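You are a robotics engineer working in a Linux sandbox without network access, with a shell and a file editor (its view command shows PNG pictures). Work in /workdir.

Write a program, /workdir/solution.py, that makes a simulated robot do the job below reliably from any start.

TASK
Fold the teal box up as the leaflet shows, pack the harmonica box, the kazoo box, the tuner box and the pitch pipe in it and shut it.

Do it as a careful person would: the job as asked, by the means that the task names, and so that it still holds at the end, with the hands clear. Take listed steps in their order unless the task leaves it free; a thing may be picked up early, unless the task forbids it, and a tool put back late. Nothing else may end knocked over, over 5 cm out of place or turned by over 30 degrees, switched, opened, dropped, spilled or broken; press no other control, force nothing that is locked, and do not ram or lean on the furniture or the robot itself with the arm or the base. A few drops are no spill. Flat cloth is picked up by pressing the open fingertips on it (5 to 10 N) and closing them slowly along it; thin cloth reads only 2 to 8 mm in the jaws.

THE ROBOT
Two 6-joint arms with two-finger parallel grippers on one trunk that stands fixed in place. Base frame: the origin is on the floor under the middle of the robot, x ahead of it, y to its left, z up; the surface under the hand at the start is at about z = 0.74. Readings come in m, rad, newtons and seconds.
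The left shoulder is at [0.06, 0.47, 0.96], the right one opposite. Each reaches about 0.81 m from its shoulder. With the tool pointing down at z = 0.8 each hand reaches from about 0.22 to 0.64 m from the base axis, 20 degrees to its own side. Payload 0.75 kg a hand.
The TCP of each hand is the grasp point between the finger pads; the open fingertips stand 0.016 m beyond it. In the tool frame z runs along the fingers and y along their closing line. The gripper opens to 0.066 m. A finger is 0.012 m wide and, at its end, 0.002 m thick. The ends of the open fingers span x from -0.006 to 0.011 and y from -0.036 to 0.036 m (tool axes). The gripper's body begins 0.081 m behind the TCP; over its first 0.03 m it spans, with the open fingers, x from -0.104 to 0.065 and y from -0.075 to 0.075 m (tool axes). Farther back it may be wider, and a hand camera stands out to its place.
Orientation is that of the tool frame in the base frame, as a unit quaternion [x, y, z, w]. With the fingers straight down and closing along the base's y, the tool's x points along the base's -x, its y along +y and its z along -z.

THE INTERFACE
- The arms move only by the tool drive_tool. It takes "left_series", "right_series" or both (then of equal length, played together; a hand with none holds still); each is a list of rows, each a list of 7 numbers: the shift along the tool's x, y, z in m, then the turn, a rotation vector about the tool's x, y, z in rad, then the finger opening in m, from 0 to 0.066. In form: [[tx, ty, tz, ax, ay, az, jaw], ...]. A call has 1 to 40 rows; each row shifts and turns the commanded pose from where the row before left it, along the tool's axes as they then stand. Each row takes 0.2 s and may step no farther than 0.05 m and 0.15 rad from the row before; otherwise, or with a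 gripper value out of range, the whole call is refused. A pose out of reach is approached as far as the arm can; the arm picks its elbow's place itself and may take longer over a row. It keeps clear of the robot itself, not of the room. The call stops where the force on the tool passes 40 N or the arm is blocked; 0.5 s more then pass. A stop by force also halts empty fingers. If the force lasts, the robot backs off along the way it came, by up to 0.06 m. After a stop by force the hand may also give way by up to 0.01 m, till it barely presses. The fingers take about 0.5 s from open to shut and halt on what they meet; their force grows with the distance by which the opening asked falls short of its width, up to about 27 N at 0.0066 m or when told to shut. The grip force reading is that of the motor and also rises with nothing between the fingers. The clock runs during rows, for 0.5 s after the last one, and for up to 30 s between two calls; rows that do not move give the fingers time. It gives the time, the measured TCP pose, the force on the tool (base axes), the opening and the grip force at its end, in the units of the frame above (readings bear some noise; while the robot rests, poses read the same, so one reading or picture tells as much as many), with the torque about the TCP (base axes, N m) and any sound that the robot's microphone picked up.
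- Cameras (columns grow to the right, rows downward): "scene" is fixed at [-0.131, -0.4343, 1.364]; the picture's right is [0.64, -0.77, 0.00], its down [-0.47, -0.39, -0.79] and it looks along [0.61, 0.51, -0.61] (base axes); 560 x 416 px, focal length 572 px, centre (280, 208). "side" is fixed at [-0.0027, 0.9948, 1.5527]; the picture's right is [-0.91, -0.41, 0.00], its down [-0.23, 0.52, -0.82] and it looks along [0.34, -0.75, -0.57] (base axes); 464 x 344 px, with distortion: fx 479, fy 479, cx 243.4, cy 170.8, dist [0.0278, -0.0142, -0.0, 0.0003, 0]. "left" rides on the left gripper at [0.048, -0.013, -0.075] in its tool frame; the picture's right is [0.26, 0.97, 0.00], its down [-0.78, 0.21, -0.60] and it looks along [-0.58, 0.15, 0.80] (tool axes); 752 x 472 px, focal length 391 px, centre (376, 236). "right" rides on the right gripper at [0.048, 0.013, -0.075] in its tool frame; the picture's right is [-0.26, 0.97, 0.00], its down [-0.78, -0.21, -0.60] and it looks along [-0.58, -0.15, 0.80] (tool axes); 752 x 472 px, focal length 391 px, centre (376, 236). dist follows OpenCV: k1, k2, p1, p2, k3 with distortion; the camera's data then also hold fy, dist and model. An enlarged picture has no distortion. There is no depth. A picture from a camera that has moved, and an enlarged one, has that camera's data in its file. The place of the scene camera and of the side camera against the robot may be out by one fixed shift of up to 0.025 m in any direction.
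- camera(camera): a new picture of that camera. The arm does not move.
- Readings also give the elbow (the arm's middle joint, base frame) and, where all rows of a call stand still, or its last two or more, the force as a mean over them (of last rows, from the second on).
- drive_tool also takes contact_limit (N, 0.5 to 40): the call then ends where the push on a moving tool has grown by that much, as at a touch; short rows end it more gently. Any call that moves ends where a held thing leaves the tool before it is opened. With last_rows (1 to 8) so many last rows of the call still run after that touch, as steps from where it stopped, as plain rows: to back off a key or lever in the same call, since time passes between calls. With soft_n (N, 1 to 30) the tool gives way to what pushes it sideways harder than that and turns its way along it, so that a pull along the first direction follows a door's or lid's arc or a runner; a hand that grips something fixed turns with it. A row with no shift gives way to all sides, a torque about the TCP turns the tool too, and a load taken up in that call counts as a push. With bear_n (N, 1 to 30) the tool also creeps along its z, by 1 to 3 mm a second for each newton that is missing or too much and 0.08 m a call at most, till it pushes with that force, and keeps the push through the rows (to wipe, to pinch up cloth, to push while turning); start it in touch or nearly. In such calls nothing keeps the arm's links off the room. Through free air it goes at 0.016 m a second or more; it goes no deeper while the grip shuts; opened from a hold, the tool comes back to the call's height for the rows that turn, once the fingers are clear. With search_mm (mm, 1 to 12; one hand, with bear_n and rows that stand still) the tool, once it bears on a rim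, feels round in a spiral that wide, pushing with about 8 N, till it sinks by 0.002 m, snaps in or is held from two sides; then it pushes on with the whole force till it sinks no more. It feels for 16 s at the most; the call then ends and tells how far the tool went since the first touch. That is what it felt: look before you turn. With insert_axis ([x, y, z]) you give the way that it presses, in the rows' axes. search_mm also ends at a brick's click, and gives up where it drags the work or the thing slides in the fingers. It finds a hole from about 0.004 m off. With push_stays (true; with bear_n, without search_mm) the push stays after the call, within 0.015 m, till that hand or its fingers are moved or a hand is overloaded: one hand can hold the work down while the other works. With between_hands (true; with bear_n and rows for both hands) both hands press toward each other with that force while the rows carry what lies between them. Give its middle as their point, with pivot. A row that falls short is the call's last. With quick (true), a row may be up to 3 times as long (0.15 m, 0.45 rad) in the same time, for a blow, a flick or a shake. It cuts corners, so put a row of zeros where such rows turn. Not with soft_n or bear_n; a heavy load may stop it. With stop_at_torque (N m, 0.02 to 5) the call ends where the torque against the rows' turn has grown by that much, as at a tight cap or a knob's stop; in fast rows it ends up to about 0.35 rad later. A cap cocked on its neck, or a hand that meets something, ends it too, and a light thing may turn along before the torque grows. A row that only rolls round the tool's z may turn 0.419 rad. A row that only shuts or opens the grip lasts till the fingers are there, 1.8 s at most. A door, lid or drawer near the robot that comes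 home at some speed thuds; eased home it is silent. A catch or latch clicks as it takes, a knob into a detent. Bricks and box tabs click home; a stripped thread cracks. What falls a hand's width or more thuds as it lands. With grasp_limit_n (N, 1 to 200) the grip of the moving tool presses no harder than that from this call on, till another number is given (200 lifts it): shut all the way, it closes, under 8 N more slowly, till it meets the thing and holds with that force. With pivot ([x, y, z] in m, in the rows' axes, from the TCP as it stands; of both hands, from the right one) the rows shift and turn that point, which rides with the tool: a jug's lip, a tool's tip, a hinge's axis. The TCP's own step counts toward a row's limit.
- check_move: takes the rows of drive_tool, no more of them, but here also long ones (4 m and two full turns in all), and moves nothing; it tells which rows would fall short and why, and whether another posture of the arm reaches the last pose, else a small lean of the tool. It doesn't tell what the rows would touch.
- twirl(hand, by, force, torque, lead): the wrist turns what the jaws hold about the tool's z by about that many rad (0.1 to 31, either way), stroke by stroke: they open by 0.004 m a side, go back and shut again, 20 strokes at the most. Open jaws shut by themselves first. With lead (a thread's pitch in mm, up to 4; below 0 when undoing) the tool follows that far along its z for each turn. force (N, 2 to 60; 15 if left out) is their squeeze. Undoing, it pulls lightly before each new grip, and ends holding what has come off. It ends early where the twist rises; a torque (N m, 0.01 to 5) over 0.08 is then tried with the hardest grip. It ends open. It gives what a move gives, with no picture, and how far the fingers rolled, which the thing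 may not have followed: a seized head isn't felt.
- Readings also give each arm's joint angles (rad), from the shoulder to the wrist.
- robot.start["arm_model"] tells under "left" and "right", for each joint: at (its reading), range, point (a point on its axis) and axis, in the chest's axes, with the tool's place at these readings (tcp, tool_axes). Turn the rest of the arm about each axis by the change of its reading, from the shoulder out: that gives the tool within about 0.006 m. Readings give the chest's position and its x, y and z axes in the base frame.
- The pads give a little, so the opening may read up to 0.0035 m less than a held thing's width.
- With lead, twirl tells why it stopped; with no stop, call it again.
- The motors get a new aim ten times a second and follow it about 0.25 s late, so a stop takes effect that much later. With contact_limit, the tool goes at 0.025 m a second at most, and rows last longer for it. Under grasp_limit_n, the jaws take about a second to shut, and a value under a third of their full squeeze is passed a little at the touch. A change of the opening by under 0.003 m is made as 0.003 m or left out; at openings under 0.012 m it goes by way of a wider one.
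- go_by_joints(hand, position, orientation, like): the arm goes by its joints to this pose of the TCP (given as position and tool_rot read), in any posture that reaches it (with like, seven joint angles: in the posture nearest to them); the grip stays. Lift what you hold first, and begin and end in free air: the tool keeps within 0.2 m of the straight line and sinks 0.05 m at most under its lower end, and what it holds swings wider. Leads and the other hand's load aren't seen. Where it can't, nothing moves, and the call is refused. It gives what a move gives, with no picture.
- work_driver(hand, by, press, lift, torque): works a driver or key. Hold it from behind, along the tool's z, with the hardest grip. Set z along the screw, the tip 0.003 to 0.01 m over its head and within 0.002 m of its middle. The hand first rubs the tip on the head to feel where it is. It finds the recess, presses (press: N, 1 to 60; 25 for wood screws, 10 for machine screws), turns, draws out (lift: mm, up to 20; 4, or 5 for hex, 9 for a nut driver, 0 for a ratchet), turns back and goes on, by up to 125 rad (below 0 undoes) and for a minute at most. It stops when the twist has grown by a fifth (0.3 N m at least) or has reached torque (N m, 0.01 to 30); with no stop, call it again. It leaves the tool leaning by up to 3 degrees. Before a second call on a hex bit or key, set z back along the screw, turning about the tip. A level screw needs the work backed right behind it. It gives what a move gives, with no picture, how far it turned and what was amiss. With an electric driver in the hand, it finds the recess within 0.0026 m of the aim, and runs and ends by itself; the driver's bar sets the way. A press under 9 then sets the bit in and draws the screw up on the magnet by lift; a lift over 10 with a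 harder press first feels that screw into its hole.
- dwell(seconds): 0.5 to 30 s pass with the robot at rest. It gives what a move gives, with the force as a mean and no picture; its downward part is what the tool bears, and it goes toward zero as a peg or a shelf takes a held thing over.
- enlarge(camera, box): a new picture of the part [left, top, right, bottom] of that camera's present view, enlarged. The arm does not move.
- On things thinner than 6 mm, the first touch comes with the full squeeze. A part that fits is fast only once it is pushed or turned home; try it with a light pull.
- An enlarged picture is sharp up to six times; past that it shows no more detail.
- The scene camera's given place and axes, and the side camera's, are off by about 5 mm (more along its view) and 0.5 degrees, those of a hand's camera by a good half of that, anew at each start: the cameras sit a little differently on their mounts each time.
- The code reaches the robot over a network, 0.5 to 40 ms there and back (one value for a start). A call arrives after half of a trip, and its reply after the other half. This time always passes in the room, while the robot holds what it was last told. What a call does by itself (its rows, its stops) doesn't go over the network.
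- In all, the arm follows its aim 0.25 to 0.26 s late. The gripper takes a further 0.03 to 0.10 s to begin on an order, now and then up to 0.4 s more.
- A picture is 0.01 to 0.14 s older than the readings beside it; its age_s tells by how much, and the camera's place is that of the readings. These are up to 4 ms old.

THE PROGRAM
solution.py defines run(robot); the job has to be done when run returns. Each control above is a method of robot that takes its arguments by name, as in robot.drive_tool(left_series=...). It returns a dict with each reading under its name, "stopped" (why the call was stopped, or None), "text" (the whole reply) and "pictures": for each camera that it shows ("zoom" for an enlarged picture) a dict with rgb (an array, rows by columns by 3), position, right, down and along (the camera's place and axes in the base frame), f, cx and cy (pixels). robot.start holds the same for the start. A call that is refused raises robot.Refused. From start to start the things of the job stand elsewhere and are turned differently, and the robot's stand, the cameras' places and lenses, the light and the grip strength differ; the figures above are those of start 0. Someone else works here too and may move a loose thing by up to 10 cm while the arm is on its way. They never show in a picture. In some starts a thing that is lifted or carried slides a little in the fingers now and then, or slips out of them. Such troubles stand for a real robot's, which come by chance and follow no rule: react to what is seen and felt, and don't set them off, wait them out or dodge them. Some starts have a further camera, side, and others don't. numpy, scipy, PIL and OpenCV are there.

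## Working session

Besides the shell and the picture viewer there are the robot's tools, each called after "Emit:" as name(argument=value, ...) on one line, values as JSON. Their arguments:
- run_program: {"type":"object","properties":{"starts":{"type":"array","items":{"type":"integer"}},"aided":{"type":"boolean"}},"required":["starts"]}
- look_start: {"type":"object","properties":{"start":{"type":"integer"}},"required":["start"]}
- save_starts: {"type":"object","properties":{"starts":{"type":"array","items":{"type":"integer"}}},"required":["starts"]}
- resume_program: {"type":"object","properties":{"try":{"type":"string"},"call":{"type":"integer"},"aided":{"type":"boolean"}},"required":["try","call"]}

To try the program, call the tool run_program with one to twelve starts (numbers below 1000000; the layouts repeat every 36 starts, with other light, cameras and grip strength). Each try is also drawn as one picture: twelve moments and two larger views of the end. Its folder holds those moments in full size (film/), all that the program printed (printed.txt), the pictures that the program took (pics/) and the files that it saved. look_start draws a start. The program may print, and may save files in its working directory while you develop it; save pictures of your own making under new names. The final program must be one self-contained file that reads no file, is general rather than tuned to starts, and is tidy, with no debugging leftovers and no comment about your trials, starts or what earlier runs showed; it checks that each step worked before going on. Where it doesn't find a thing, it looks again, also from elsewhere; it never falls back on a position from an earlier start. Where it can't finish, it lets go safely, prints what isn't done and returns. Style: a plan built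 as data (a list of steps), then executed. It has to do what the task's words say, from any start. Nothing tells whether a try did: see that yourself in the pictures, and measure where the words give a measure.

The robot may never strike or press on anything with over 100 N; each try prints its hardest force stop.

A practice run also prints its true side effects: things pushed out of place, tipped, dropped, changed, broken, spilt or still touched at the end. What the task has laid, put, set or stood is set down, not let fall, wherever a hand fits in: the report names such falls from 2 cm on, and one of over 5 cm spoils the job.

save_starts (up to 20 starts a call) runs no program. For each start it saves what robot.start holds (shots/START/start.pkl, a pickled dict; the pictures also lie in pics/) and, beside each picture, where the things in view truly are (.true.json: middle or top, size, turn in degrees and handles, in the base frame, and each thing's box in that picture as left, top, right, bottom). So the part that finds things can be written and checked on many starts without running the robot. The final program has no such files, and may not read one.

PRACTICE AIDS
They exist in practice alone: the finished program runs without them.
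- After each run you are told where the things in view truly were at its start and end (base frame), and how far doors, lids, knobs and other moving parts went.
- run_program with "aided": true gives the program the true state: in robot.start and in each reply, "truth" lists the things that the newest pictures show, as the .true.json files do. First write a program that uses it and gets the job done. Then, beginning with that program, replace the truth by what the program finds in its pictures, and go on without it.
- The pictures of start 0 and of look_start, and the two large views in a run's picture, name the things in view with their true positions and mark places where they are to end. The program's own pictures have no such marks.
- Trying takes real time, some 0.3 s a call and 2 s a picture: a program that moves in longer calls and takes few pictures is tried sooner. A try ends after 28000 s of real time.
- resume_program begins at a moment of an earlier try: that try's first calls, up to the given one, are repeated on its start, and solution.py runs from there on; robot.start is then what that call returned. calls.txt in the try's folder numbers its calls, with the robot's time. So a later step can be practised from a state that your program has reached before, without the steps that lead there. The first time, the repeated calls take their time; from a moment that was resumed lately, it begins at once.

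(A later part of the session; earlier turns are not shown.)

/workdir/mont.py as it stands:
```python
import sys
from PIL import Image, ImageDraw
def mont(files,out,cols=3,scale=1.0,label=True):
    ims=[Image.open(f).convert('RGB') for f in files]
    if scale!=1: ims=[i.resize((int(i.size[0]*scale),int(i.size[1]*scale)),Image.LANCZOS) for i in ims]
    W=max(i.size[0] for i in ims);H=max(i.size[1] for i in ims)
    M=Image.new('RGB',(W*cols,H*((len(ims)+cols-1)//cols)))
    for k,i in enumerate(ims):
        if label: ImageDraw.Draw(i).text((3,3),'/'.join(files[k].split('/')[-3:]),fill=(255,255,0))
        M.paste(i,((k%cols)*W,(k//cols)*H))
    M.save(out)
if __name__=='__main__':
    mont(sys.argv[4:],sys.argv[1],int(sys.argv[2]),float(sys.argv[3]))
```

View /workdir/tmp/m.png

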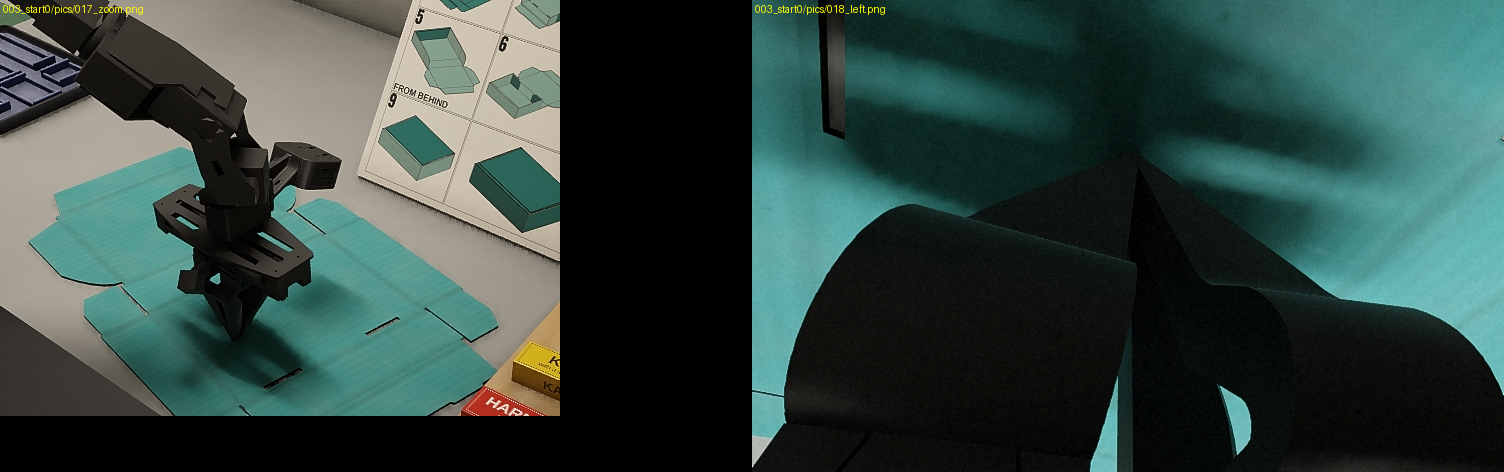

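View /workdir/runs/003_start0/film.png

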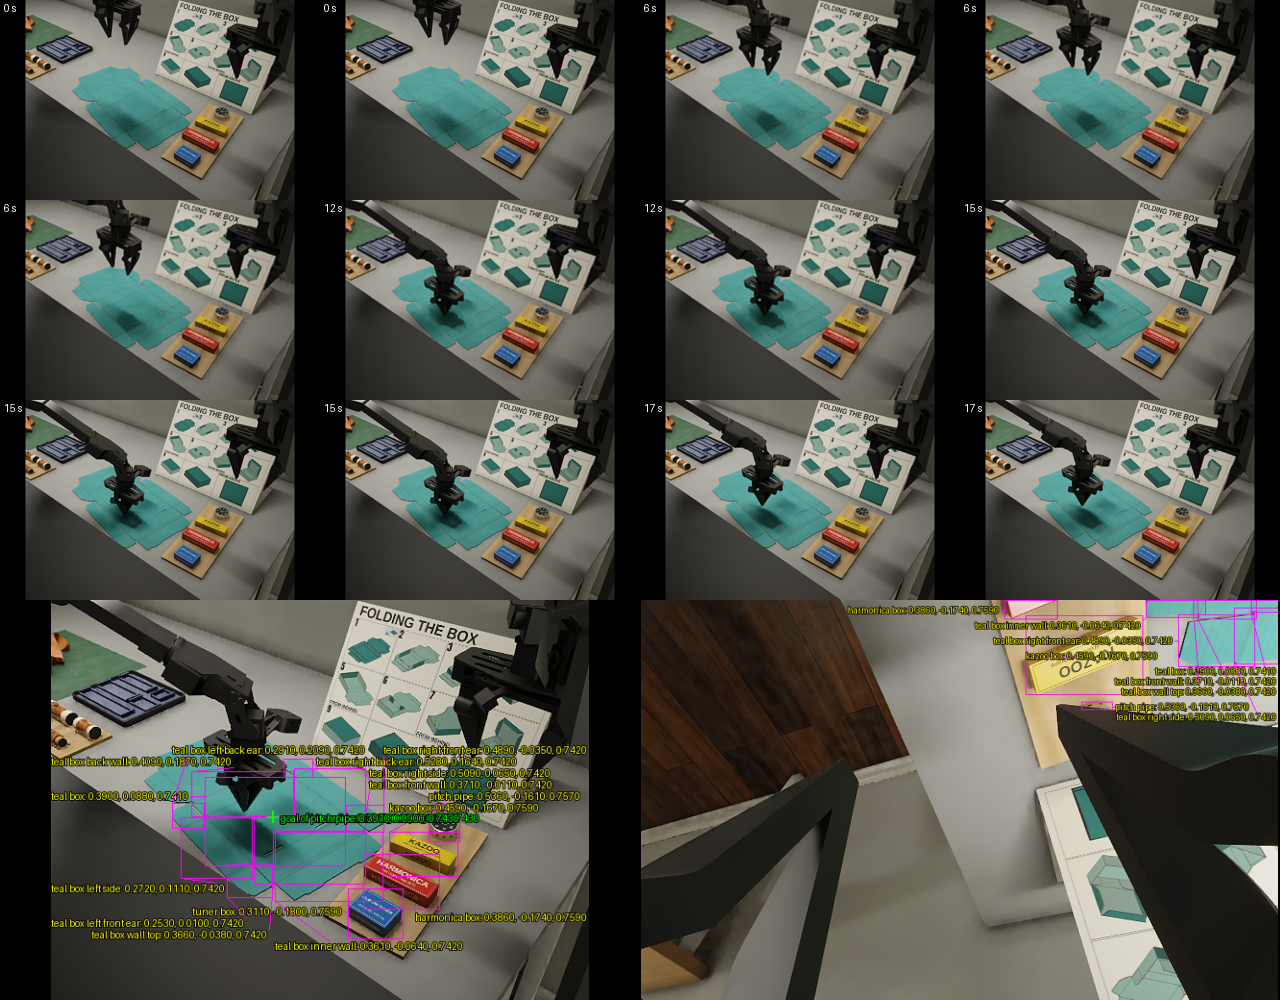

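```bash
cd /workdir; cat > top.py <<'EOF'
import json,glob,numpy as np,cv2,pickle
def proj(c,P):
    d=P-np.array(c['position']); z=d@np.array(c['along'])
    return np.stack([c['cx']+c['f']*(d@np.array(c['right']))/z, c['cy']+c['f']*(d@np.array(c['down']))/z],-1)
S=400
Y,X=np.meshgrid(np.arange(0.75,-0.45,-1/S),np.arange(0.85,0.0,-1/S))
P=np.stack([X,Y,0*X+0.742],-1)
tiles=[]
for s in range(20):
    c=json.load(open(f'shots/{s}/pics/000_scene.json')); im=cv2.imread(f'shots/{s}/pics/000_scene.png')
    uv=proj(c,P).astype(np.float32)-0.5
    w=cv2.remap(im,uv[...,0],uv[...,1],cv2.INTER_LINEAR)
    px=lambda x,y:(int((0.75-y)*S),int((0.85-x)*S))
    for r in (0.6,0.74):
        cv2.circle(w,px(0.06,-0.47),int(r*S),(0,0,255),1)
    cv2.circle(w,px(0.06,0.47),int(0.6*S),(0,255,0),1)
    for x in (0.2,0.4,0.6): cv2.line(w,px(x,0.75),px(x,-0.45),(255,255,255),1)
    cv2.line(w,px(0,0),px(1,0),(255,255,255),1)
    cv2.putText(w,str(s),(5,20),0,0.7,(0,255,255),2)
    tiles.append(w)
    print(s,c['position'],c['f'], json.load(open(f'shots/{s}/pics/000_side.json'))['position'])
cv2.imwrite('tmp/m.png',np.vstack([np.hstack(tiles[i:i+4]) for i in range(0,20,4)]))
EOF
python3 top.py
```

```text
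0 [-0.131, -0.4343, 1.364] 571.5 [-0.0027, 0.9948, 1.5527]
1 [0.1269, 0.6411, 1.4112] 396.6 [0.7548, -0.5502, 1.3406]
2 [0.2952, 0.719, 1.487] 434.9 [0.135, -0.772, 1.7213]
3 [0.0877, 0.731, 1.4108] 546.3 [0.3323, -0.5734, 1.4091]
4 [0.0726, 0.8203, 1.792] 541.1 [0.085, -0.2931, 1.5299]
5 [0.0089, 1.1737, 1.4968] 571.5 [0.7999, -0.6715, 1.7048]
6 [0.03, 0.7615, 1.3362] 449.0 [0.2271, -0.484, 1.3334]
7 [0.0969, -0.4761, 1.5633] 571.5 [0.4833, 1.1069, 1.6175]
8 [0.1237, -0.3718, 1.6663] 463.2 [-0.3626, -0.5607, 2.2762]
9 [0.4626, 0.7113, 1.4355] 424.7 [-0.1967, 0.7797, 1.6535]
10 [0.2734, 0.6953, 1.5288] 493.4 [-0.1948, -0.5392, 1.7877]
11 [0.0682, 0.8254, 1.4086] 520.3 [0.6533, -0.4958, 1.4087]
12 [-0.0853, -0.5909, 1.7887] 571.5 [0.7129, 0.6782, 1.5401]
13 [-0.0208, 0.8315, 1.3845] 495.6 [-0.3849, 1.3471, 1.7892]
14 [0.1531, 0.8878, 1.3614] 565.9 [0.0215, 1.2327, 2.0965]
15 [0.1491, -0.3715, 1.5401] 487.0 [0.7665, 1.0116, 2.1187]
16 [0.2561, -0.8502, 1.5195] 571.5 [0.5303, 1.2068, 1.5207]
17 [0.2324, 0.8301, 1.4643] 387.3 [0.0051, -0.4004, 1.8503]
18 [0.739, -0.3388, 1.4494] 520.7 [0.2667, -0.4952, 1.867]
19 [0.6356, -0.2681, 1.5515] 479.1 [0.0655, 0.6916, 1.4799]
```

View /workdir/tmp/m.png

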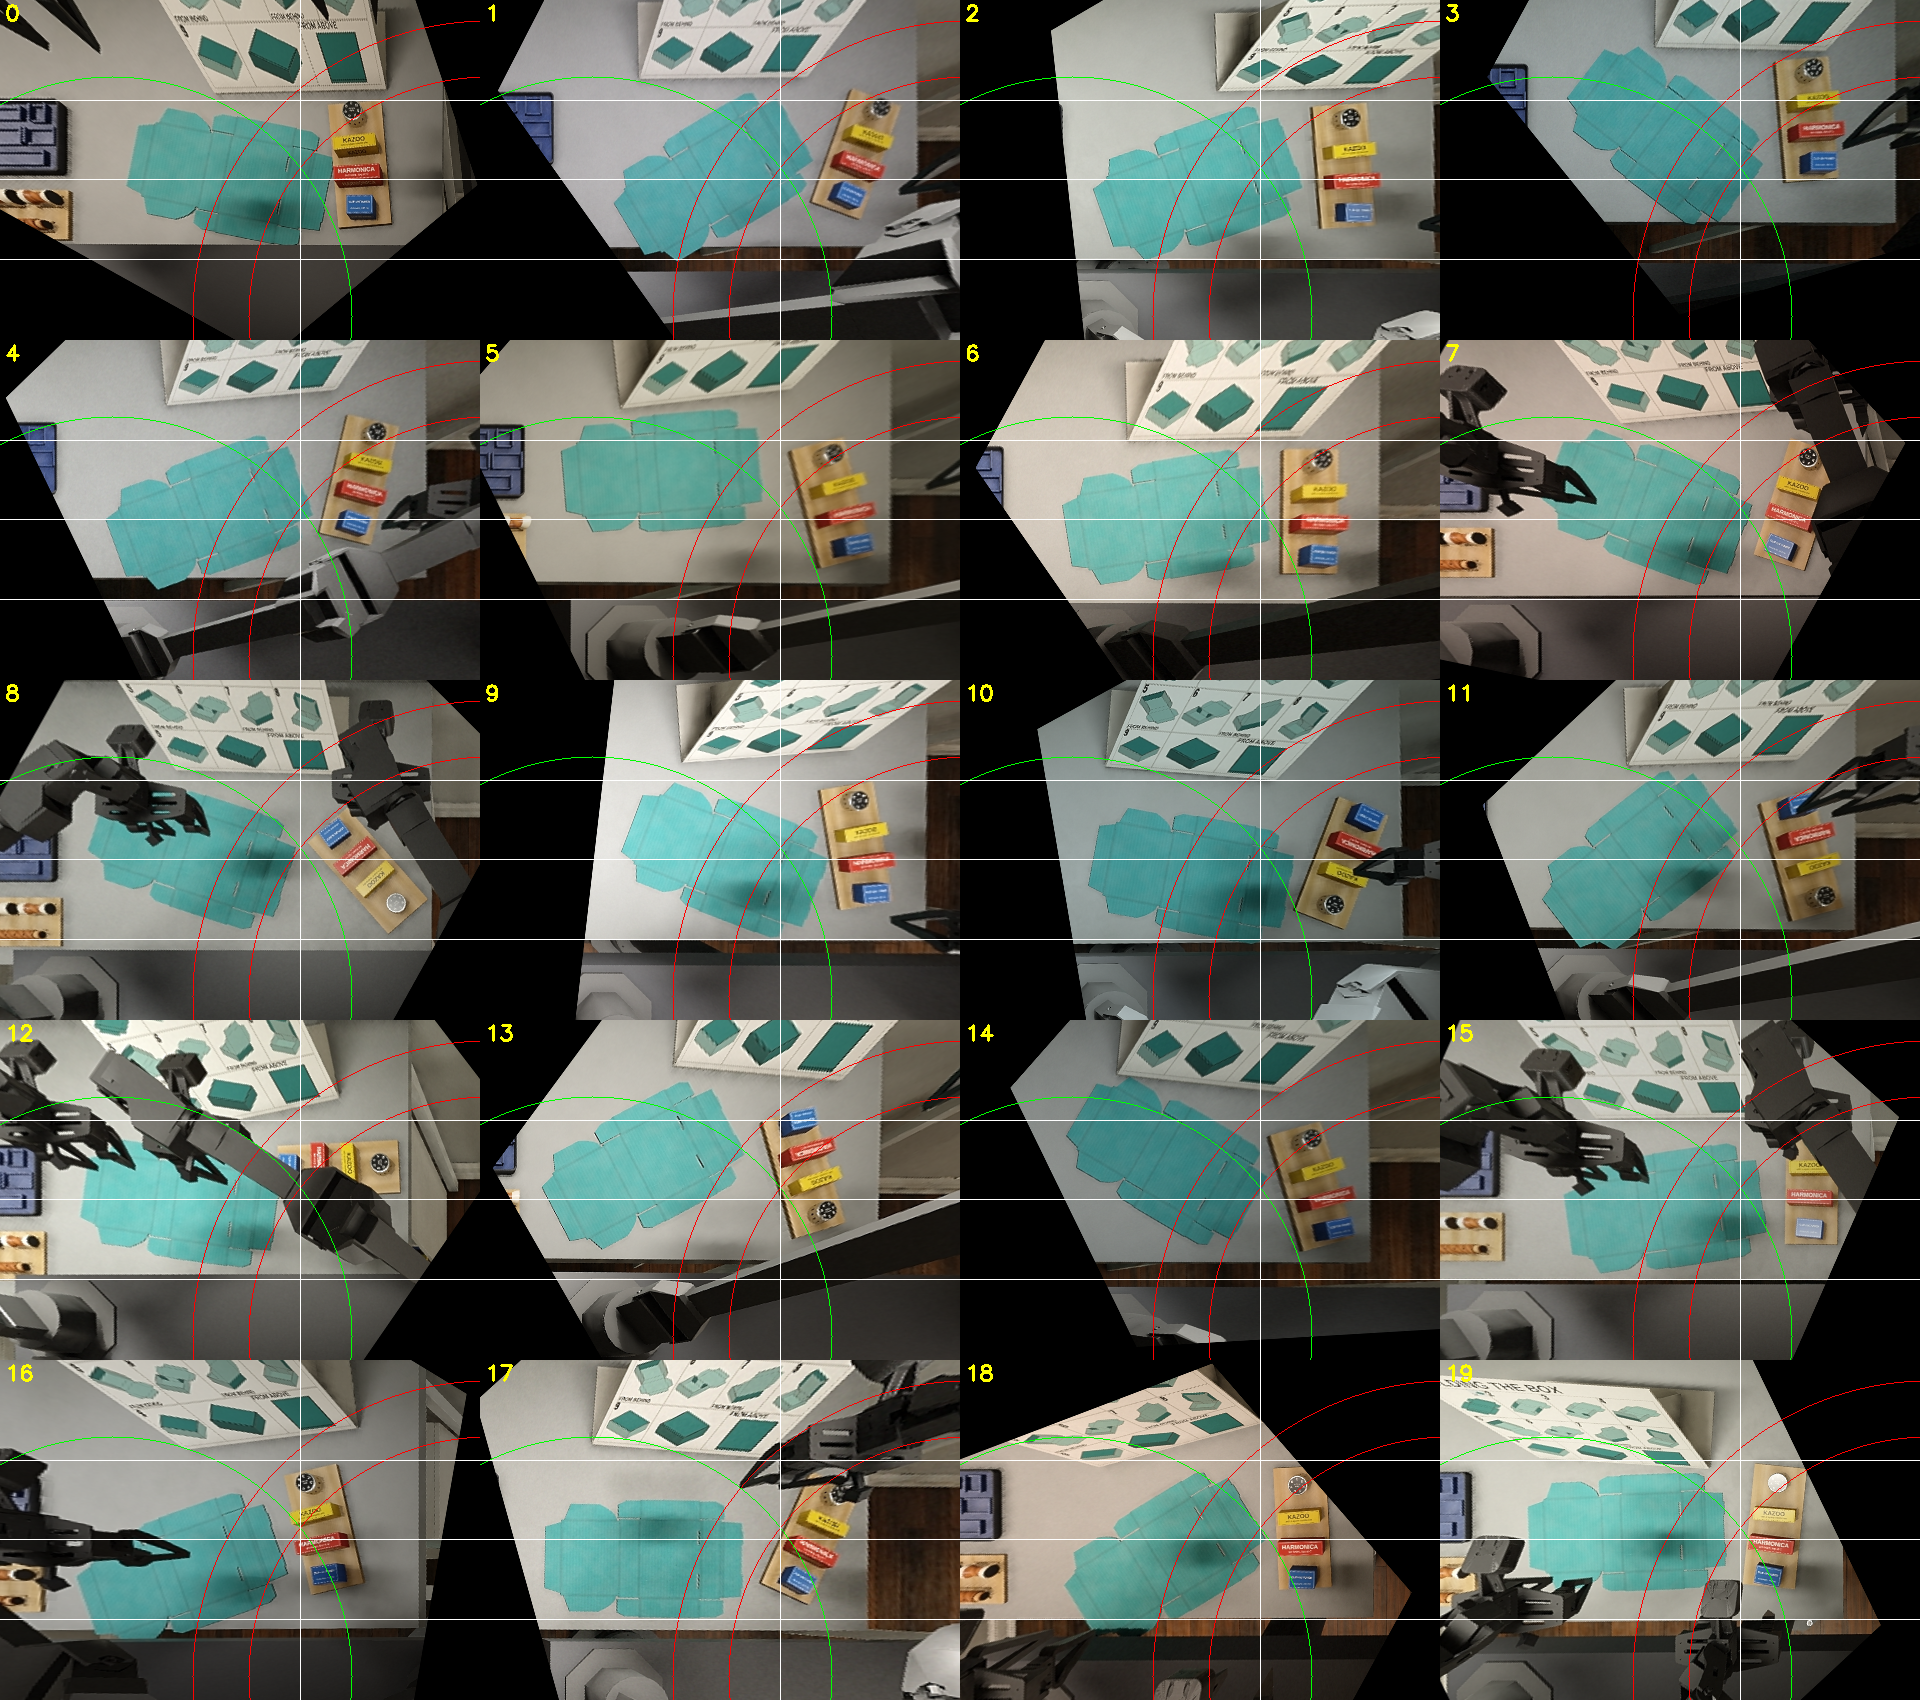

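```bash
cd /workdir
cat > lib0.py <<'EOF'
import numpy as np, pickle
from scipy.spatial.transform import Rotation as Rot
HANDS=('left','right')
def rv(v): return Rot.from_rotvec(v).as_matrix()
def rlog(R): return Rot.from_matrix(R).as_rotvec()
def unit(v): v=np.asarray(v,float); return v/np.linalg.norm(v)
def Rz(a): return rv([0,0,np.radians(a)])
def Rx(a): return rv([np.radians(a),0,0])
def Ry(a): return rv([0,np.radians(a),0])
DOWN=np.diag([-1.,1,-1])
LOG=open('log.txt','w')
def log(*a):
    print(*[np.round(x,4) if isinstance(x,(np.ndarray,float)) else x for x in a],file=LOG); LOG.flush()
J=[0,1,3,4,5,6]
class Kin:
    def __init__(s,m,chest):
        s.q0=np.array(m['at'])[J]; s.pt=np.array(m['point'])[J]+chest; s.ax=np.array([unit(m['axis'][j]) for j in J])
        s.p0=np.array(m['tcp'])+chest; s.R0=Rot.from_matrix(np.array(m['tool_axes']).T).as_matrix(); s.rng=np.array(m['range'])[J]
    def fk(s,q,jac=False):
        R=np.eye(3);t=np.zeros(3);A=[];P=[]
        for i in range(6):
            A.append(R@s.ax[i]);P.append(R@s.pt[i]+t)
            r=rv(s.ax[i]*(q[i]-s.q0[i])); t=t+R@(s.pt[i]-r@s.pt[i]); R=R@r
        p=R@s.p0+t
        if not jac: return p,R@s.R0
        A=np.array(A);P=np.array(P)
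        return p,R@s.R0,np.vstack([np.cross(A,p-P).T,A.T])
    def ik(s,p,R,q):
        q=np.array(q,float)
        for _ in range(40):
            p1,R1,Jm=s.fk(q,True); e=np.r_[p-p1,rlog(R@R1.T)]
            if np.abs(e).max()<1e-6: break
            d=np.linalg.solve(Jm.T@Jm+1e-5*np.eye(6),Jm.T@e); q+=d*min(1,0.3/np.abs(d).max())
        return q
class Bot:
    def __init__(s,robot,cmd=None):
        s.r=robot; s.last=robot.start; s.rec=[]
        st=robot.start
        s.kin={h:Kin(st['arm_model'][h],np.array([0,0,0.96])) for h in HANDS}
        s.cmd=cmd or {h:[np.array(st[h+'_position']),DOWN.copy(),0.066] for h in HANDS}
        s.truth={}; s.upd(st)
    def upd(s,r):
        if 'left_position' in r: s.last=r
        for t in r.get('truth',[]): s.truth[t['name']]=t
        return r
    def pose(s,h): return np.array(s.last[h+'_position']),Rot.from_quat(s.last[h+'_tool_rot']).as_matrix()
    def q(s,h): return np.array(s.last[h+'_joint angles'])[J]
    def play(s,paths,**kw):
        n=max(len(v) for v in paths.values())
        for i in range(0,n,40):
            ser={}
            for h,v in paths.items():
                v=v+[v[-1]]*(n-len(v)); rows=[]
                for p,R,j in v[i:i+40]:
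                    c=s.cmd[h]; rows.append([float(x) for x in np.r_[c[1].T@(p-c[0]),rlog(c[1].T@R),j]]); s.cmd[h]=[p,R,j]
                ser[h+'_series']=rows
            r=s.upd(s.r.drive_tool(**ser,**kw))
            s.rec.append(dict(cmd={h:list(v) for h,v in s.cmd.items()},read={k:v for k,v in r.items() if k not in('text','pictures')}))
            if r['stopped']: log('STOP',r['stopped'])
        return r
    def line(s,h,pts,step=0.03,turn=0.12):
        p0,R0,j0=s.cmd[h]; out=[]
        for p,R,j in pts:
            p=p0 if p is None else np.array(p,float); R=R0 if R is None else R; j=j0 if j is None else j
            w=rlog(R@R0.T); n=max(1,int(np.ceil(max(np.linalg.norm(p-p0)/step,np.linalg.norm(w)/turn))))
            out+=[(p0+(p-p0)*k/n,rv(w*k/n)@R0,j0+(j-j0)*k/n) for k in range(1,n+1)]; p0,R0,j0=p,R,j
        return out
    def go(s,h,p=None,R=None,j=None,step=0.03,**kw): return s.play({h:s.line(h,[(p,R,j)],step)},**kw)
    def cam(s,c,box=None):
        r=s.upd(s.r.enlarge(camera=c,box=[float(x) for x in box]) if box is not None else s.r.camera(camera=c))
        pic=r['pictures']['zoom' if box is not None else c]
        s.rec.append(dict(cam=c,pic={k:v for k,v in pic.items() if k!='rgb'},read={k:v for k,v in s.last.items() if k not in('text','pictures')},truth=dict(s.truth)))
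        return pic
    def save(s): pickle.dump(s.rec,open('rec.pkl','wb'))
def proj(c,P):
    d=np.asarray(P)-np.array(c['position']); z=d@np.array(c['along'])
    return np.stack([c['cx']+c['f']*(d@np.array(c['right']))/z, c['cy']+c['f']*(d@np.array(c['down']))/z],-1)
def zoom_at(b,P,size,cam='scene'):
    c=b.r.start['pictures'][cam]; u,v=proj(c,P); w=size*c['f']/np.linalg.norm(np.array(P)-c['position'])/2
    H,W=c['rgb'].shape[:2]; h=w*H/W
    u=np.clip(u,w,W-w); v=np.clip(v,h,H-h)
    return b.cam(cam,[u-w,v-h,u+w,v+h])
EOF
cat > exp.py <<'EOF'
def run(robot):
    b=Bot(robot)
    c=robot.start['pictures']['scene']
    # show the fingers square-on to the scene camera
    P=np.array([0.33,0.05,0.95]); v=unit(P-np.array(c['position']))
    hz=unit(np.cross(v,[0,0,1])); z=np.cross(v,hz)
    R1=np.column_stack([-v,np.cross(z,-v),z])
    b.go('left',P,R1,0.0); zoom_at(b,P-0.04*z+[0,-0.025,0],0.2); zoom_at(b,P+[0,-0.025,0],0.1)
    b.go('left',P,R1,0.066); b.go('left'); zoom_at(b,P-0.04*z+[0,-0.025,0],0.2)
    b.go('left',P,R1@Rz(90),0.0); b.go('left'); zoom_at(b,P-0.06*z+[0,-0.025,0],0.33); zoom_at(b,P-0.02*z+[0,-0.025,0],0.14)
    zoom_at(b,P-0.09*z+[0,-0.025,0],0.4,'side')
    rng=np.random.default_rng(0)
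    b.go('left',[0.33,0.1,0.95],DOWN,0.066)
    for k in range(14):
        yaw=rng.uniform(-100,40); R=Rz(yaw)@Ry(rng.uniform(0,30))@Rx(rng.uniform(-25,25))@DOWN
        look=R@np.array([-0.35,0.1,0.9]); tgt=np.array([0.39,0.1,0.742])+np.r_[rng.uniform(-.04,.04,2),0]
        p=tgt-look*rng.uniform(0.16,0.26)-R@np.array([0.048,-0.013,-0.075])
        b.go('left',p,R); b.go('left'); b.cam('left')
    b.go('left',[0.3,0.35,1.0],DOWN)
    for k in range(10):
        yaw=rng.uniform(20,110); R=Rz(yaw)@Ry(rng.uniform(-10,20))@Rx(rng.uniform(-25,25))@DOWN
        look=R@np.array([-0.35,-0.1,0.9]); tgt=np.array([0.39,0.03,0.742])+np.r_[rng.uniform(-.04,.04,2),0]
        p=tgt-look*rng.uniform(0.18,0.26)-R@np.array([0.048,0.013,-0.075])
        b.go('right',p,R); b.go('right'); b.cam('right')
    b.save()
EOF
cat lib0.py exp.py > solution.py
```

```text
(no output)
```

Emit:
run_program(starts=[0])

```text
start 0: the program ran to its end; ended at 82 s after 85 calls; force stops 0; side effects: none; picture: runs/004_start0/film.png
truly, at the start (base frame, m): teal box middle [0.39, 0.088, 0.741], turned -11.0 degrees; harmonica box middle [0.386, -0.174, 0.759], turned -87.0 degrees; teal box inside top [0.391, 0.09, 0.743], turned -11.0 degrees; kazoo box middle [0.459, -0.167, 0.759], turned -84.0 degrees; tuner box middle [0.311, -0.18, 0.759], turned -90.0 degrees; pitch pipe middle [0.535, -0.16, 0.757], turned -85.0 degrees; goods board middle [0.426, -0.17, 0.744], turned -85.0 degrees; teal box left side middle [0.272, 0.111, 0.741], turned to 0.0 degrees (shut 90.0, open 0.0); teal box front wall middle [0.371, -0.011, 0.741], turned to -0.0 degrees (shut 90.0, open 0.0); teal box back wall middle [0.409, 0.187, 0.741], turned to -0.0 degrees (shut 90.0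, open 0.0); teal box left front ear middle [0.253, 0.01, 0.741], turned to -0.0 degrees (shut 90.0, open 0.0); teal box left back ear middle [0.291, 0.209, 0.741], turned to 0.0 degrees (shut 90.0, open 0.0); teal box wall top middle [0.366, -0.038, 0.741], turned to -0.0 degrees (shut 90.0, open 0.0); teal box inner wall middle [0.361, -0.064, 0.741], turned to 0.0 degrees (shut 90.0, open 0.0); teal box right side middle [0.509, 0.065, 0.741], turned to 0.0 degrees (shut 90.0, open 0.0); teal box right front ear middle [0.489, -0.035, 0.741], turned to -0.0 degrees (shut 90.0, open 0.0)
truly, at the end (base frame, m): teal box middle [0.39, 0.088, 0.741], turned -11.0 degrees; harmonica box middle [0.386, -0.174, 0.759], turned -87.0 degrees; teal box inside top [0.391, 0.09, 0.743], turned -11.0 degrees; kazoo box middle [0.459, -0.167, 0.759], turned -84.0 degrees; tuner box middle [0.311, -0.18, 0.759], turned -90.0 degrees; pitch pipe middle [0.535, -0.16, 0.757], turned -85.0 degrees; teal box inner wall middle [0.361, -0.064, 0.741], turned to 0.0 degrees (shut 90.0, open 0.0); teal box wall top middle [0.366, -0.038, 0.741], turned to -0.0 degrees (shut 90.0, open 0.0); goods board middle [0.426, -0.17, 0.744], turned -85.0 degrees; teal box right front ear middle [0.489, -0.035, 0.741], turned to -0.0 degrees (shut 90.0, open 0.0); teal box front wall middle [0.371, -0.011, 0.741], turned to -0.0 degrees (shut 90.0, open 0.0); teal box right side middle [0.509, 0.065, 0.741], turned to 0.0 degrees (shut 90.0, open 0.0); teal box left front ear middle [0.253, 0.01, 0.741], turned to -0.0 degrees (shut 90.0, open 0.0); teal box lid flap middle [0.445, 0.37, 0.741], turned to 0.0 degrees (shut 90.0, open 0.0); teal box left lid wing middle [0.32, 0.305, 0.741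], turned to 0.0 degrees (shut 90.0, open 0.0); teal box lid middle [0.427, 0.281, 0.741], turned to 0.0 degrees (shut 90.0, open 0.0)
truly, parts that move: teal box left side turns from 90 (shut) to 0 (open) degrees: 0 at the start, 0 to 0 on the way, 0 at the end; teal box front wall turns from 90 (shut) to 0 (open) degrees: -0 at the start, -0 to -0 on the way, -0 at the end; teal box back wall turns from 90 (shut) to 0 (open) degrees: -0 at the start, -0 to -0 on the way, -0 at the end; teal box left front ear turns from 90 (shut) to 0 (open) degrees: -0 at the start, -0 to -0 on the way, -0 at the end; teal box left back ear turns from 90 (shut) to 0 (open) degrees: 0 at the start, 0 to 0 on the way, 0 at the end; teal box wall top turns from 90 (shut) to 0 (open) degrees: -0 at the start, -0 to -0 on the way, -0 at the end; teal box inner wall turns from 90 (shut) to 0 (open) degrees: 0 at the start, 0 to 0 on the way, 0 at the end; teal box right side turns from 90 (shut) to 0 (open) degrees: 0 at the start, 0 to 0 on the way, 0 at the end
```

```bash
cd /workdir; d=$(ls -d runs/* | tail -1); ls $d; cat $d/log.txt; python3 mont.py tmp/m.png 3 1 $d/pics/*zoom*.png
```

```text
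calls.txt
film
film.png
log.txt
pics
printed.txt
rec.pkl
solution.py
```

View /workdir/tmp/m.png

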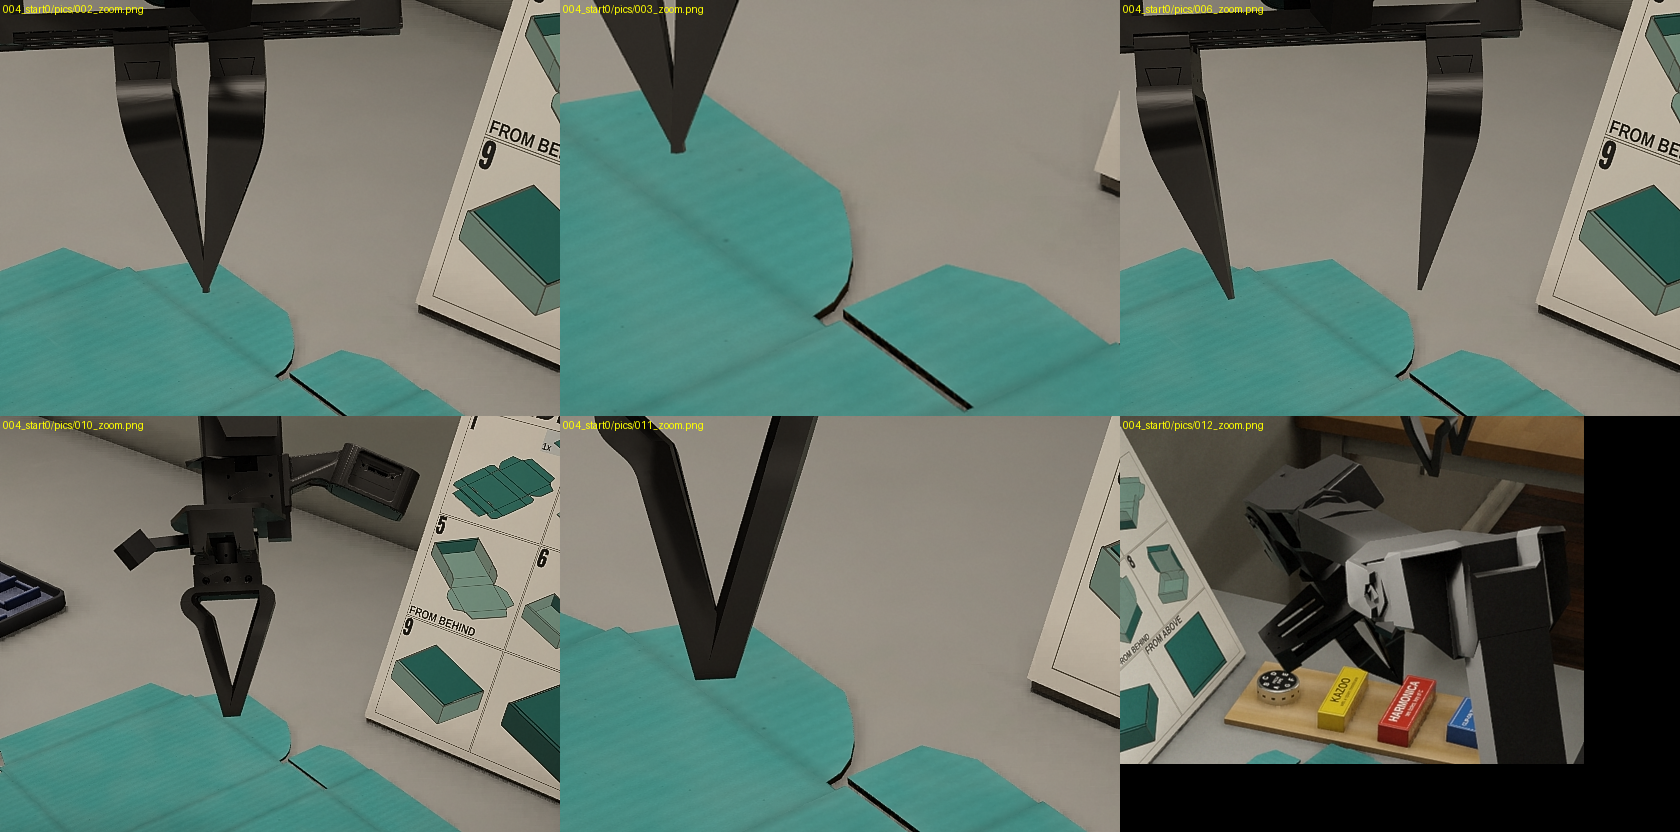

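```bash
cd /workdir
d=runs/004_start0; python3 mont.py tmp/m.png 4 0.55 $(ls $d/pics/*left.png | tail -n +2| head -8) $(ls $d/pics/*right.png | tail -n +2 | head -4)
```

```text
(no output)
```

View /workdir/tmp/m.png

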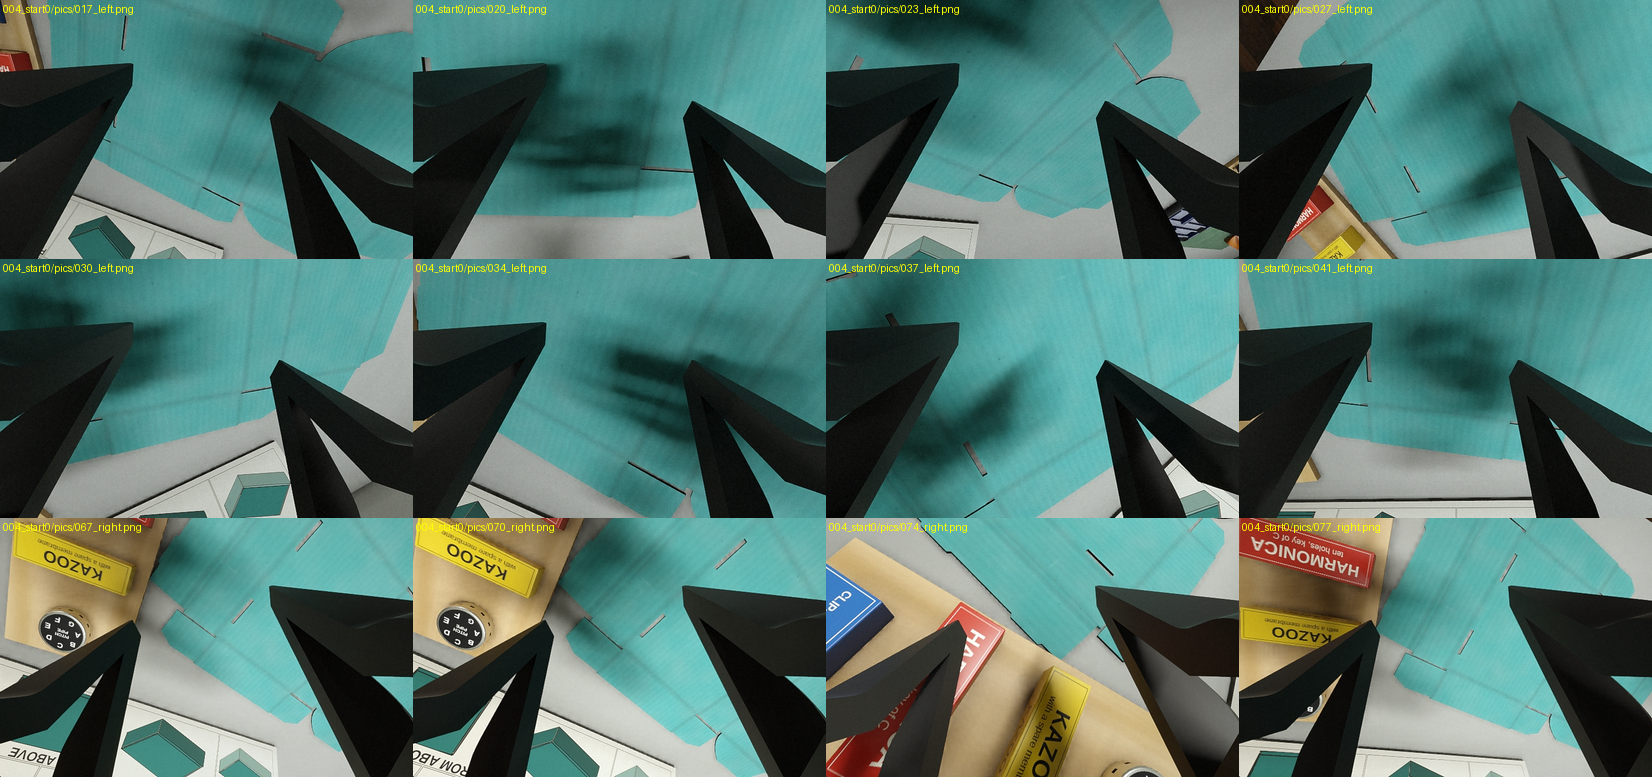

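```bash
cd /workdir
cat >> lib0.py <<'EOF'
TIPZ=0.016
class Box:
    def __init__(s,b):
        t=b.truth['teal box']; s.p=np.array([t['centre'][0],t['centre'][1],0.74]); s.R=Rz(t['yaw'])
    def P(s,x,y,z): return s.p+s.R@np.array([x,y,z])
    def inv(s,p): return s.R.T@(p-s.p)
def tipoff(side,j): return np.array([0.002,side*j/2,TIPZ])
def tcp(P,R,side=0,j=0): return P-R@tipoff(side,j)
def tip(b,h,side=0):
    p,R=b.pose(h); return p+R@tipoff(side,b.last[h+'_finger_gap'])
SH={'left side':'LS','right side':'RS','front wall':'FW','back wall':'BW','left front ear':'LF','right front ear':'RF','left back ear':'LB','right back ear':'RB','wall top':'WT','inner wall':'IW','lid':'LID','lid flap':'FL','left lid wing':'LW','right lid wing':'RW'}
def state(b,tag='',h=None,side=0):
    cur={t['name']:t for t in b.last.get('truth',[])}
    t=b.truth['teal box']
    s=' '.join('%s=%.0f%s'%(v,b.truth['teal box '+k]['now'],'' if 'teal box '+k in cur else '?') for k,v in SH.items() if 'teal box '+k in b.truth and abs(b.truth['teal box '+k]['now'])>0.6)
    e=''
    if h: e=' tip %s F %s'%(np.round(Box(b).inv(tip(b,h,side))*1000,1),b.last[h+'_ft_force'])
    log('#%d t%.1f'%(len(b.rec),b.last['clock']),tag,t['centre'],t['yaw'],'tilt',t['tilt'],s,e)
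def settle(b,h,p,R,j=None,n=3,tol=0.0012):
    b.go(h,p,R,j)
    for _ in range(n):
        e=p-b.pose(h)[0]
        if np.linalg.norm(e)<tol: break
        b.go(h,b.cmd[h][0]+0.9*e)
EOF
cat > exp.py <<'EOF'
def run(robot):
    b=Bot(robot); B=Box(b)
    Rr=B.R@Rz(80)@Ry(-40)@DOWN
    Rl=B.R@Rz(-90)@DOWN
    Rl=B.R@Ry(-12)@Rx(-20)@B.R.T@Rl
    b.play({'left':b.line('left',[(B.P(-0.12,0.05,0.2),Rl,0.066)]),'right':b.line('right',[(B.P(0.0,-0.1,0.15),Rr,0.0)])})
    settle(b,'right',tcp(B.P(-0.01,-0.055,0.015),Rr),Rr)
    b.go('right',tcp(B.P(-0.01,-0.055,-0.012),Rr),step=0.01); state(b,'hold','right')
    T=lambda x,z,R=Rl:tcp(B.P(x,0.0,z),R,-1,0.066)
    settle(b,'left',T(-0.158,0.015),Rl); state(b,'above','left',-1)
    b.go('left',T(-0.158,-0.009),step=0.01); state(b,'down','left',-1)
    zoom_at(b,B.P(-0.1,0,0.03),0.35); b.cam('left')
    for x,z in [(-0.15,-0.007),(-0.143,-0.005),(-0.138,-0.003),(-0.137,0.004),(-0.136,0.011),(-0.133,0.018),(-0.128,0.025)]:
        b.go('left',T(x,z)); state(b,'lift','left',-1)
    b.cam('left'); zoom_at(b,B.P(-0.1,0,0.03),0.35)
    for x in (-0.11,-0.096,-0.085,-0.075,-0.065):
        b.go('left',T(x,0.034),step=0.01); state(b,'push','left',-1)
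        if x>-0.1:
            b.go('left',T(-0.135,0.034),step=0.02); state(b,'  rel','left',-1)
    b.upd(robot.dwell(seconds=5)); state(b,'5s')
    b.upd(robot.dwell(seconds=20)); state(b,'25s')
    b.cam('scene')
    b.save()
EOF
cat lib0.py exp.py > solution.py; cat > last.sh <<'EOF'
d=$(ls -d runs/* | tail -1); echo $d; cat $d/log.txt; tail -5 $d/printed.txt | cut -c1-300
python3 mont.py tmp/m.png ${1:-3} ${2:-0.8} $(ls $d/pics/*.png | grep -v '/000_')
EOF
```

```text
(no output)
```

Emit:
run_program(starts=[0], aided=true)

```text
start 0: the program ran to its end; ended at 57 s after 33 calls; force stops 0; side effects: kit box is still touched; picture: runs/005_start0/film.png
truly, at the start (base frame, m): teal box middle [0.39, 0.088, 0.741], turned -11.0 degrees; harmonica box middle [0.386, -0.174, 0.759], turned -87.0 degrees; teal box inside top [0.391, 0.09, 0.743], turned -11.0 degrees; kazoo box middle [0.459, -0.167, 0.759], turned -84.0 degrees; tuner box middle [0.311, -0.18, 0.759], turned -90.0 degrees; pitch pipe middle [0.535, -0.16, 0.757], turned -85.0 degrees; goods board middle [0.426, -0.17, 0.744], turned -85.0 degrees; teal box left side middle [0.272, 0.111, 0.741], turned to 0.0 degrees (shut 90.0, open 0.0); teal box front wall middle [0.371, -0.011, 0.741], turned to -0.0 degrees (shut 90.0, open 0.0); teal box back wall middle [0.409, 0.187, 0.741], turned to -0.0 degrees (shut 90.0, open 0.0); teal box left front ear middle [0.253, 0.01, 0.741], turned to -0.0 degrees (shut 90.0, open 0.0); teal box left back ear middle [0.291, 0.209, 0.741], turned to 0.0 degrees (shut 90.0, open 0.0); teal box wall top middle [0.366, -0.038, 0.741], turned to -0.0 degrees (shut 90.0, open 0.0); teal box inner wall middle [0.361, -0.064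, 0.741], turned to 0.0 degrees (shut 90.0, open 0.0); teal box right side middle [0.509, 0.065, 0.741], turned to 0.0 degrees (shut 90.0, open 0.0); teal box right front ear middle [0.489, -0.035, 0.741], turned to -0.0 degrees (shut 90.0, open 0.0)
truly, at the end (base frame, m): teal box middle [0.394, 0.093, 0.741], turned -11.0 degrees; harmonica box middle [0.386, -0.174, 0.759], turned -87.0 degrees; teal box inside top [0.394, 0.094, 0.743], turned -11.0 degrees; kazoo box middle [0.459, -0.167, 0.759], turned -84.0 degrees; tuner box middle [0.311, -0.18, 0.759], turned -90.0 degrees; pitch pipe middle [0.535, -0.16, 0.757], turned -85.0 degrees; teal box front wall middle [0.375, -0.006, 0.742], turned to 0.1 degrees (shut 90.0, open 0.0); teal box left side middle [0.275, 0.116, 0.742], turned to 0.0 degrees (shut 90.0, open 0.0); teal box wall top middle [0.369, -0.033, 0.742], turned to -0.0 degrees (shut 90.0, open 0.0); teal box inner wall middle [0.364, -0.059, 0.742], turned to -0.0 degrees (shut 90.0, open 0.0); teal box left back ear middle [0.294, 0.214, 0.742], turned to 0.0 degrees (shut 90.0, open 0.0); teal box left front ear middle [0.256, 0.015, 0.742], turned to 0.0 degrees (shut 90.0, open 0.0); teal box right front ear middle [0.493, -0.031, 0.742], turned to 0.1 degrees (shut 90.0, open 0.0); teal box right side middle [0.512, 0.07, 0.742], turned to 0.1 degrees (shut 90.0, open 0.0); teal box back wall middle [0.413, 0.192, 0.741], turned to 0.0 degrees (shut 90.0, open 0.0); teal box left lid wing middle [0.323, 0.309, 0.741], turned to 0.0 degrees (shut 90.0, open 0.0)
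truly, parts that move: teal box left side turns from 90 (shut) to 0 (open) degrees: 0 at the start, 0 to 0 on the way, 0 at the end; teal box front wall turns from 90 (shut) to 0 (open) degrees: -0 at the start, -0 to 0.1 on the way, 0.1 at the end; teal box back wall turns from 90 (shut) to 0 (open) degrees: -0 at the start, -0 to -0 on the way, 0 at the end; teal box left front ear turns from 90 (shut) to 0 (open) degrees: -0 at the start, -0 to -0 on the way, 0 at the end; teal box left back ear turns from 90 (shut) to 0 (open) degrees: 0 at the start, 0 to 0 on the way, 0 at the end; teal box wall top turns from 90 (shut) to 0 (open) degrees: -0 at the start, -0 to -0 on the way, -0 at the end; teal box inner wall turns from 90 (shut) to 0 (open) degrees: 0 at the start, 0 to 0 on the way, -0 at the end; teal box right side turns from 90 (shut) to 0 (open) degrees: 0 at the start, 0 to 0.1 on the way, 0.1 at the end
```

```bash
cd /workdir; sh last.sh
```

```text
runs/005_start0
#6 t8.7 hold [0.392, 0.091, 0.741] -11.0 tilt 0   tip [-12.4 -52.7   6.8] F [-7.6, -10.3, 21.1]
#9 t11.8 above [0.393, 0.092, 0.741] -11.0 tilt 0   tip [-159.9   -4.5   14.6] F [-6.2, 7.6, 1.9]
#10 t13.0 down [0.393, 0.092, 0.741] -11.0 tilt 0   tip [-158.7   -6.7    3.9] F [-0.2, 6.9, 19.8]
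#13 t13.8 lift [0.393, 0.092, 0.741] -11.0 tilt 0   tip [-158.7   -6.6    3.9] F [-9.2, 12.6, 15.1]
#14 t14.5 lift [0.393, 0.092, 0.741] -11.0 tilt 0   tip [-158.5   -6.9    4.1] F [-13.3, 16.2, 20.6]
#15 t15.2 lift [0.393, 0.092, 0.741] -11.0 tilt 0   tip [-156.7   -7.1    4.2] F [-12.9, 12.8, 13.2]
#16 t16.0 lift [0.393, 0.092, 0.741] -11.0 tilt 0   tip [-144.5    1.4    4.5] F [-3.7, 4.9, -2.6]
#17 t16.7 lift [0.393, 0.092, 0.741] -11.0 tilt 0   tip [-145.6    2.3    7.6] F [-2.2, 1.2, -9.3]
#18 t17.4 lift [0.393, 0.092, 0.741] -11.0 tilt 0   tip [-142.2    2.2   14.4] F [-1.7, 0.3, -8.1]
#19 t18.2 lift [0.393, 0.092, 0.741] -11.0 tilt 0   tip [-137.1    1.7   21.3] F [-2.2, 1.1, -8.2]
#22 t19.4 push [0.393, 0.092, 0.741] -11.0 tilt 0   tip [-119.7    0.4   31.4] F [-1.6, 2.5, -5.3]
#23 t20.3 push [0.393, 0.092, 0.741] -11.0 tilt 0   tip [-102.4   -2.1   40.2] F [-9.1, 8.1, 2.1]
#24 t21.4   rel [0.393, 0.092, 0.741] -11.0 tilt 0   tip [-138.4   -1.2   33.8] F [7.8, -8.7, -6.2]
#25 t23.2 push [0.393, 0.092, 0.741] -11.0 tilt 0   tip [-90.7  -1.3  38.5] F [-8.2, 8.3, 3.3]
#26 t24.3   rel [0.393, 0.092, 0.741] -11.0 tilt 0   tip [-137.2   -1.6   33.6] F [8.0, -8.3, -7.8]
#27 t26.2 push [0.393, 0.092, 0.741] -11.0 tilt 0   tip [-79.7  -3.3  39.2] F [-7.6, 8.5, 2.7]
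#28 t27.6   rel [0.393, 0.092, 0.741] -11.0 tilt 0   tip [-138.1   -3.5   33.1] F [6.5, -9.4, -6.7]
#29 t29.7 push [0.393, 0.092, 0.741] -11.0 tilt 0   tip [-70.6  -2.8  39.1] F [-7.9, 7.2, 3.3]
#30 t31.1   rel [0.393, 0.092, 0.741] -11.0 tilt 0   tip [-138.5   -1.3   35.1] F [7.3, -9.1, -7.3]
#30 t36.6 5s [0.393, 0.092, 0.741] -11.0 tilt 0  
#30 t57.1 25s [0.394, 0.093, 0.741] -11.0 tilt 0  
```

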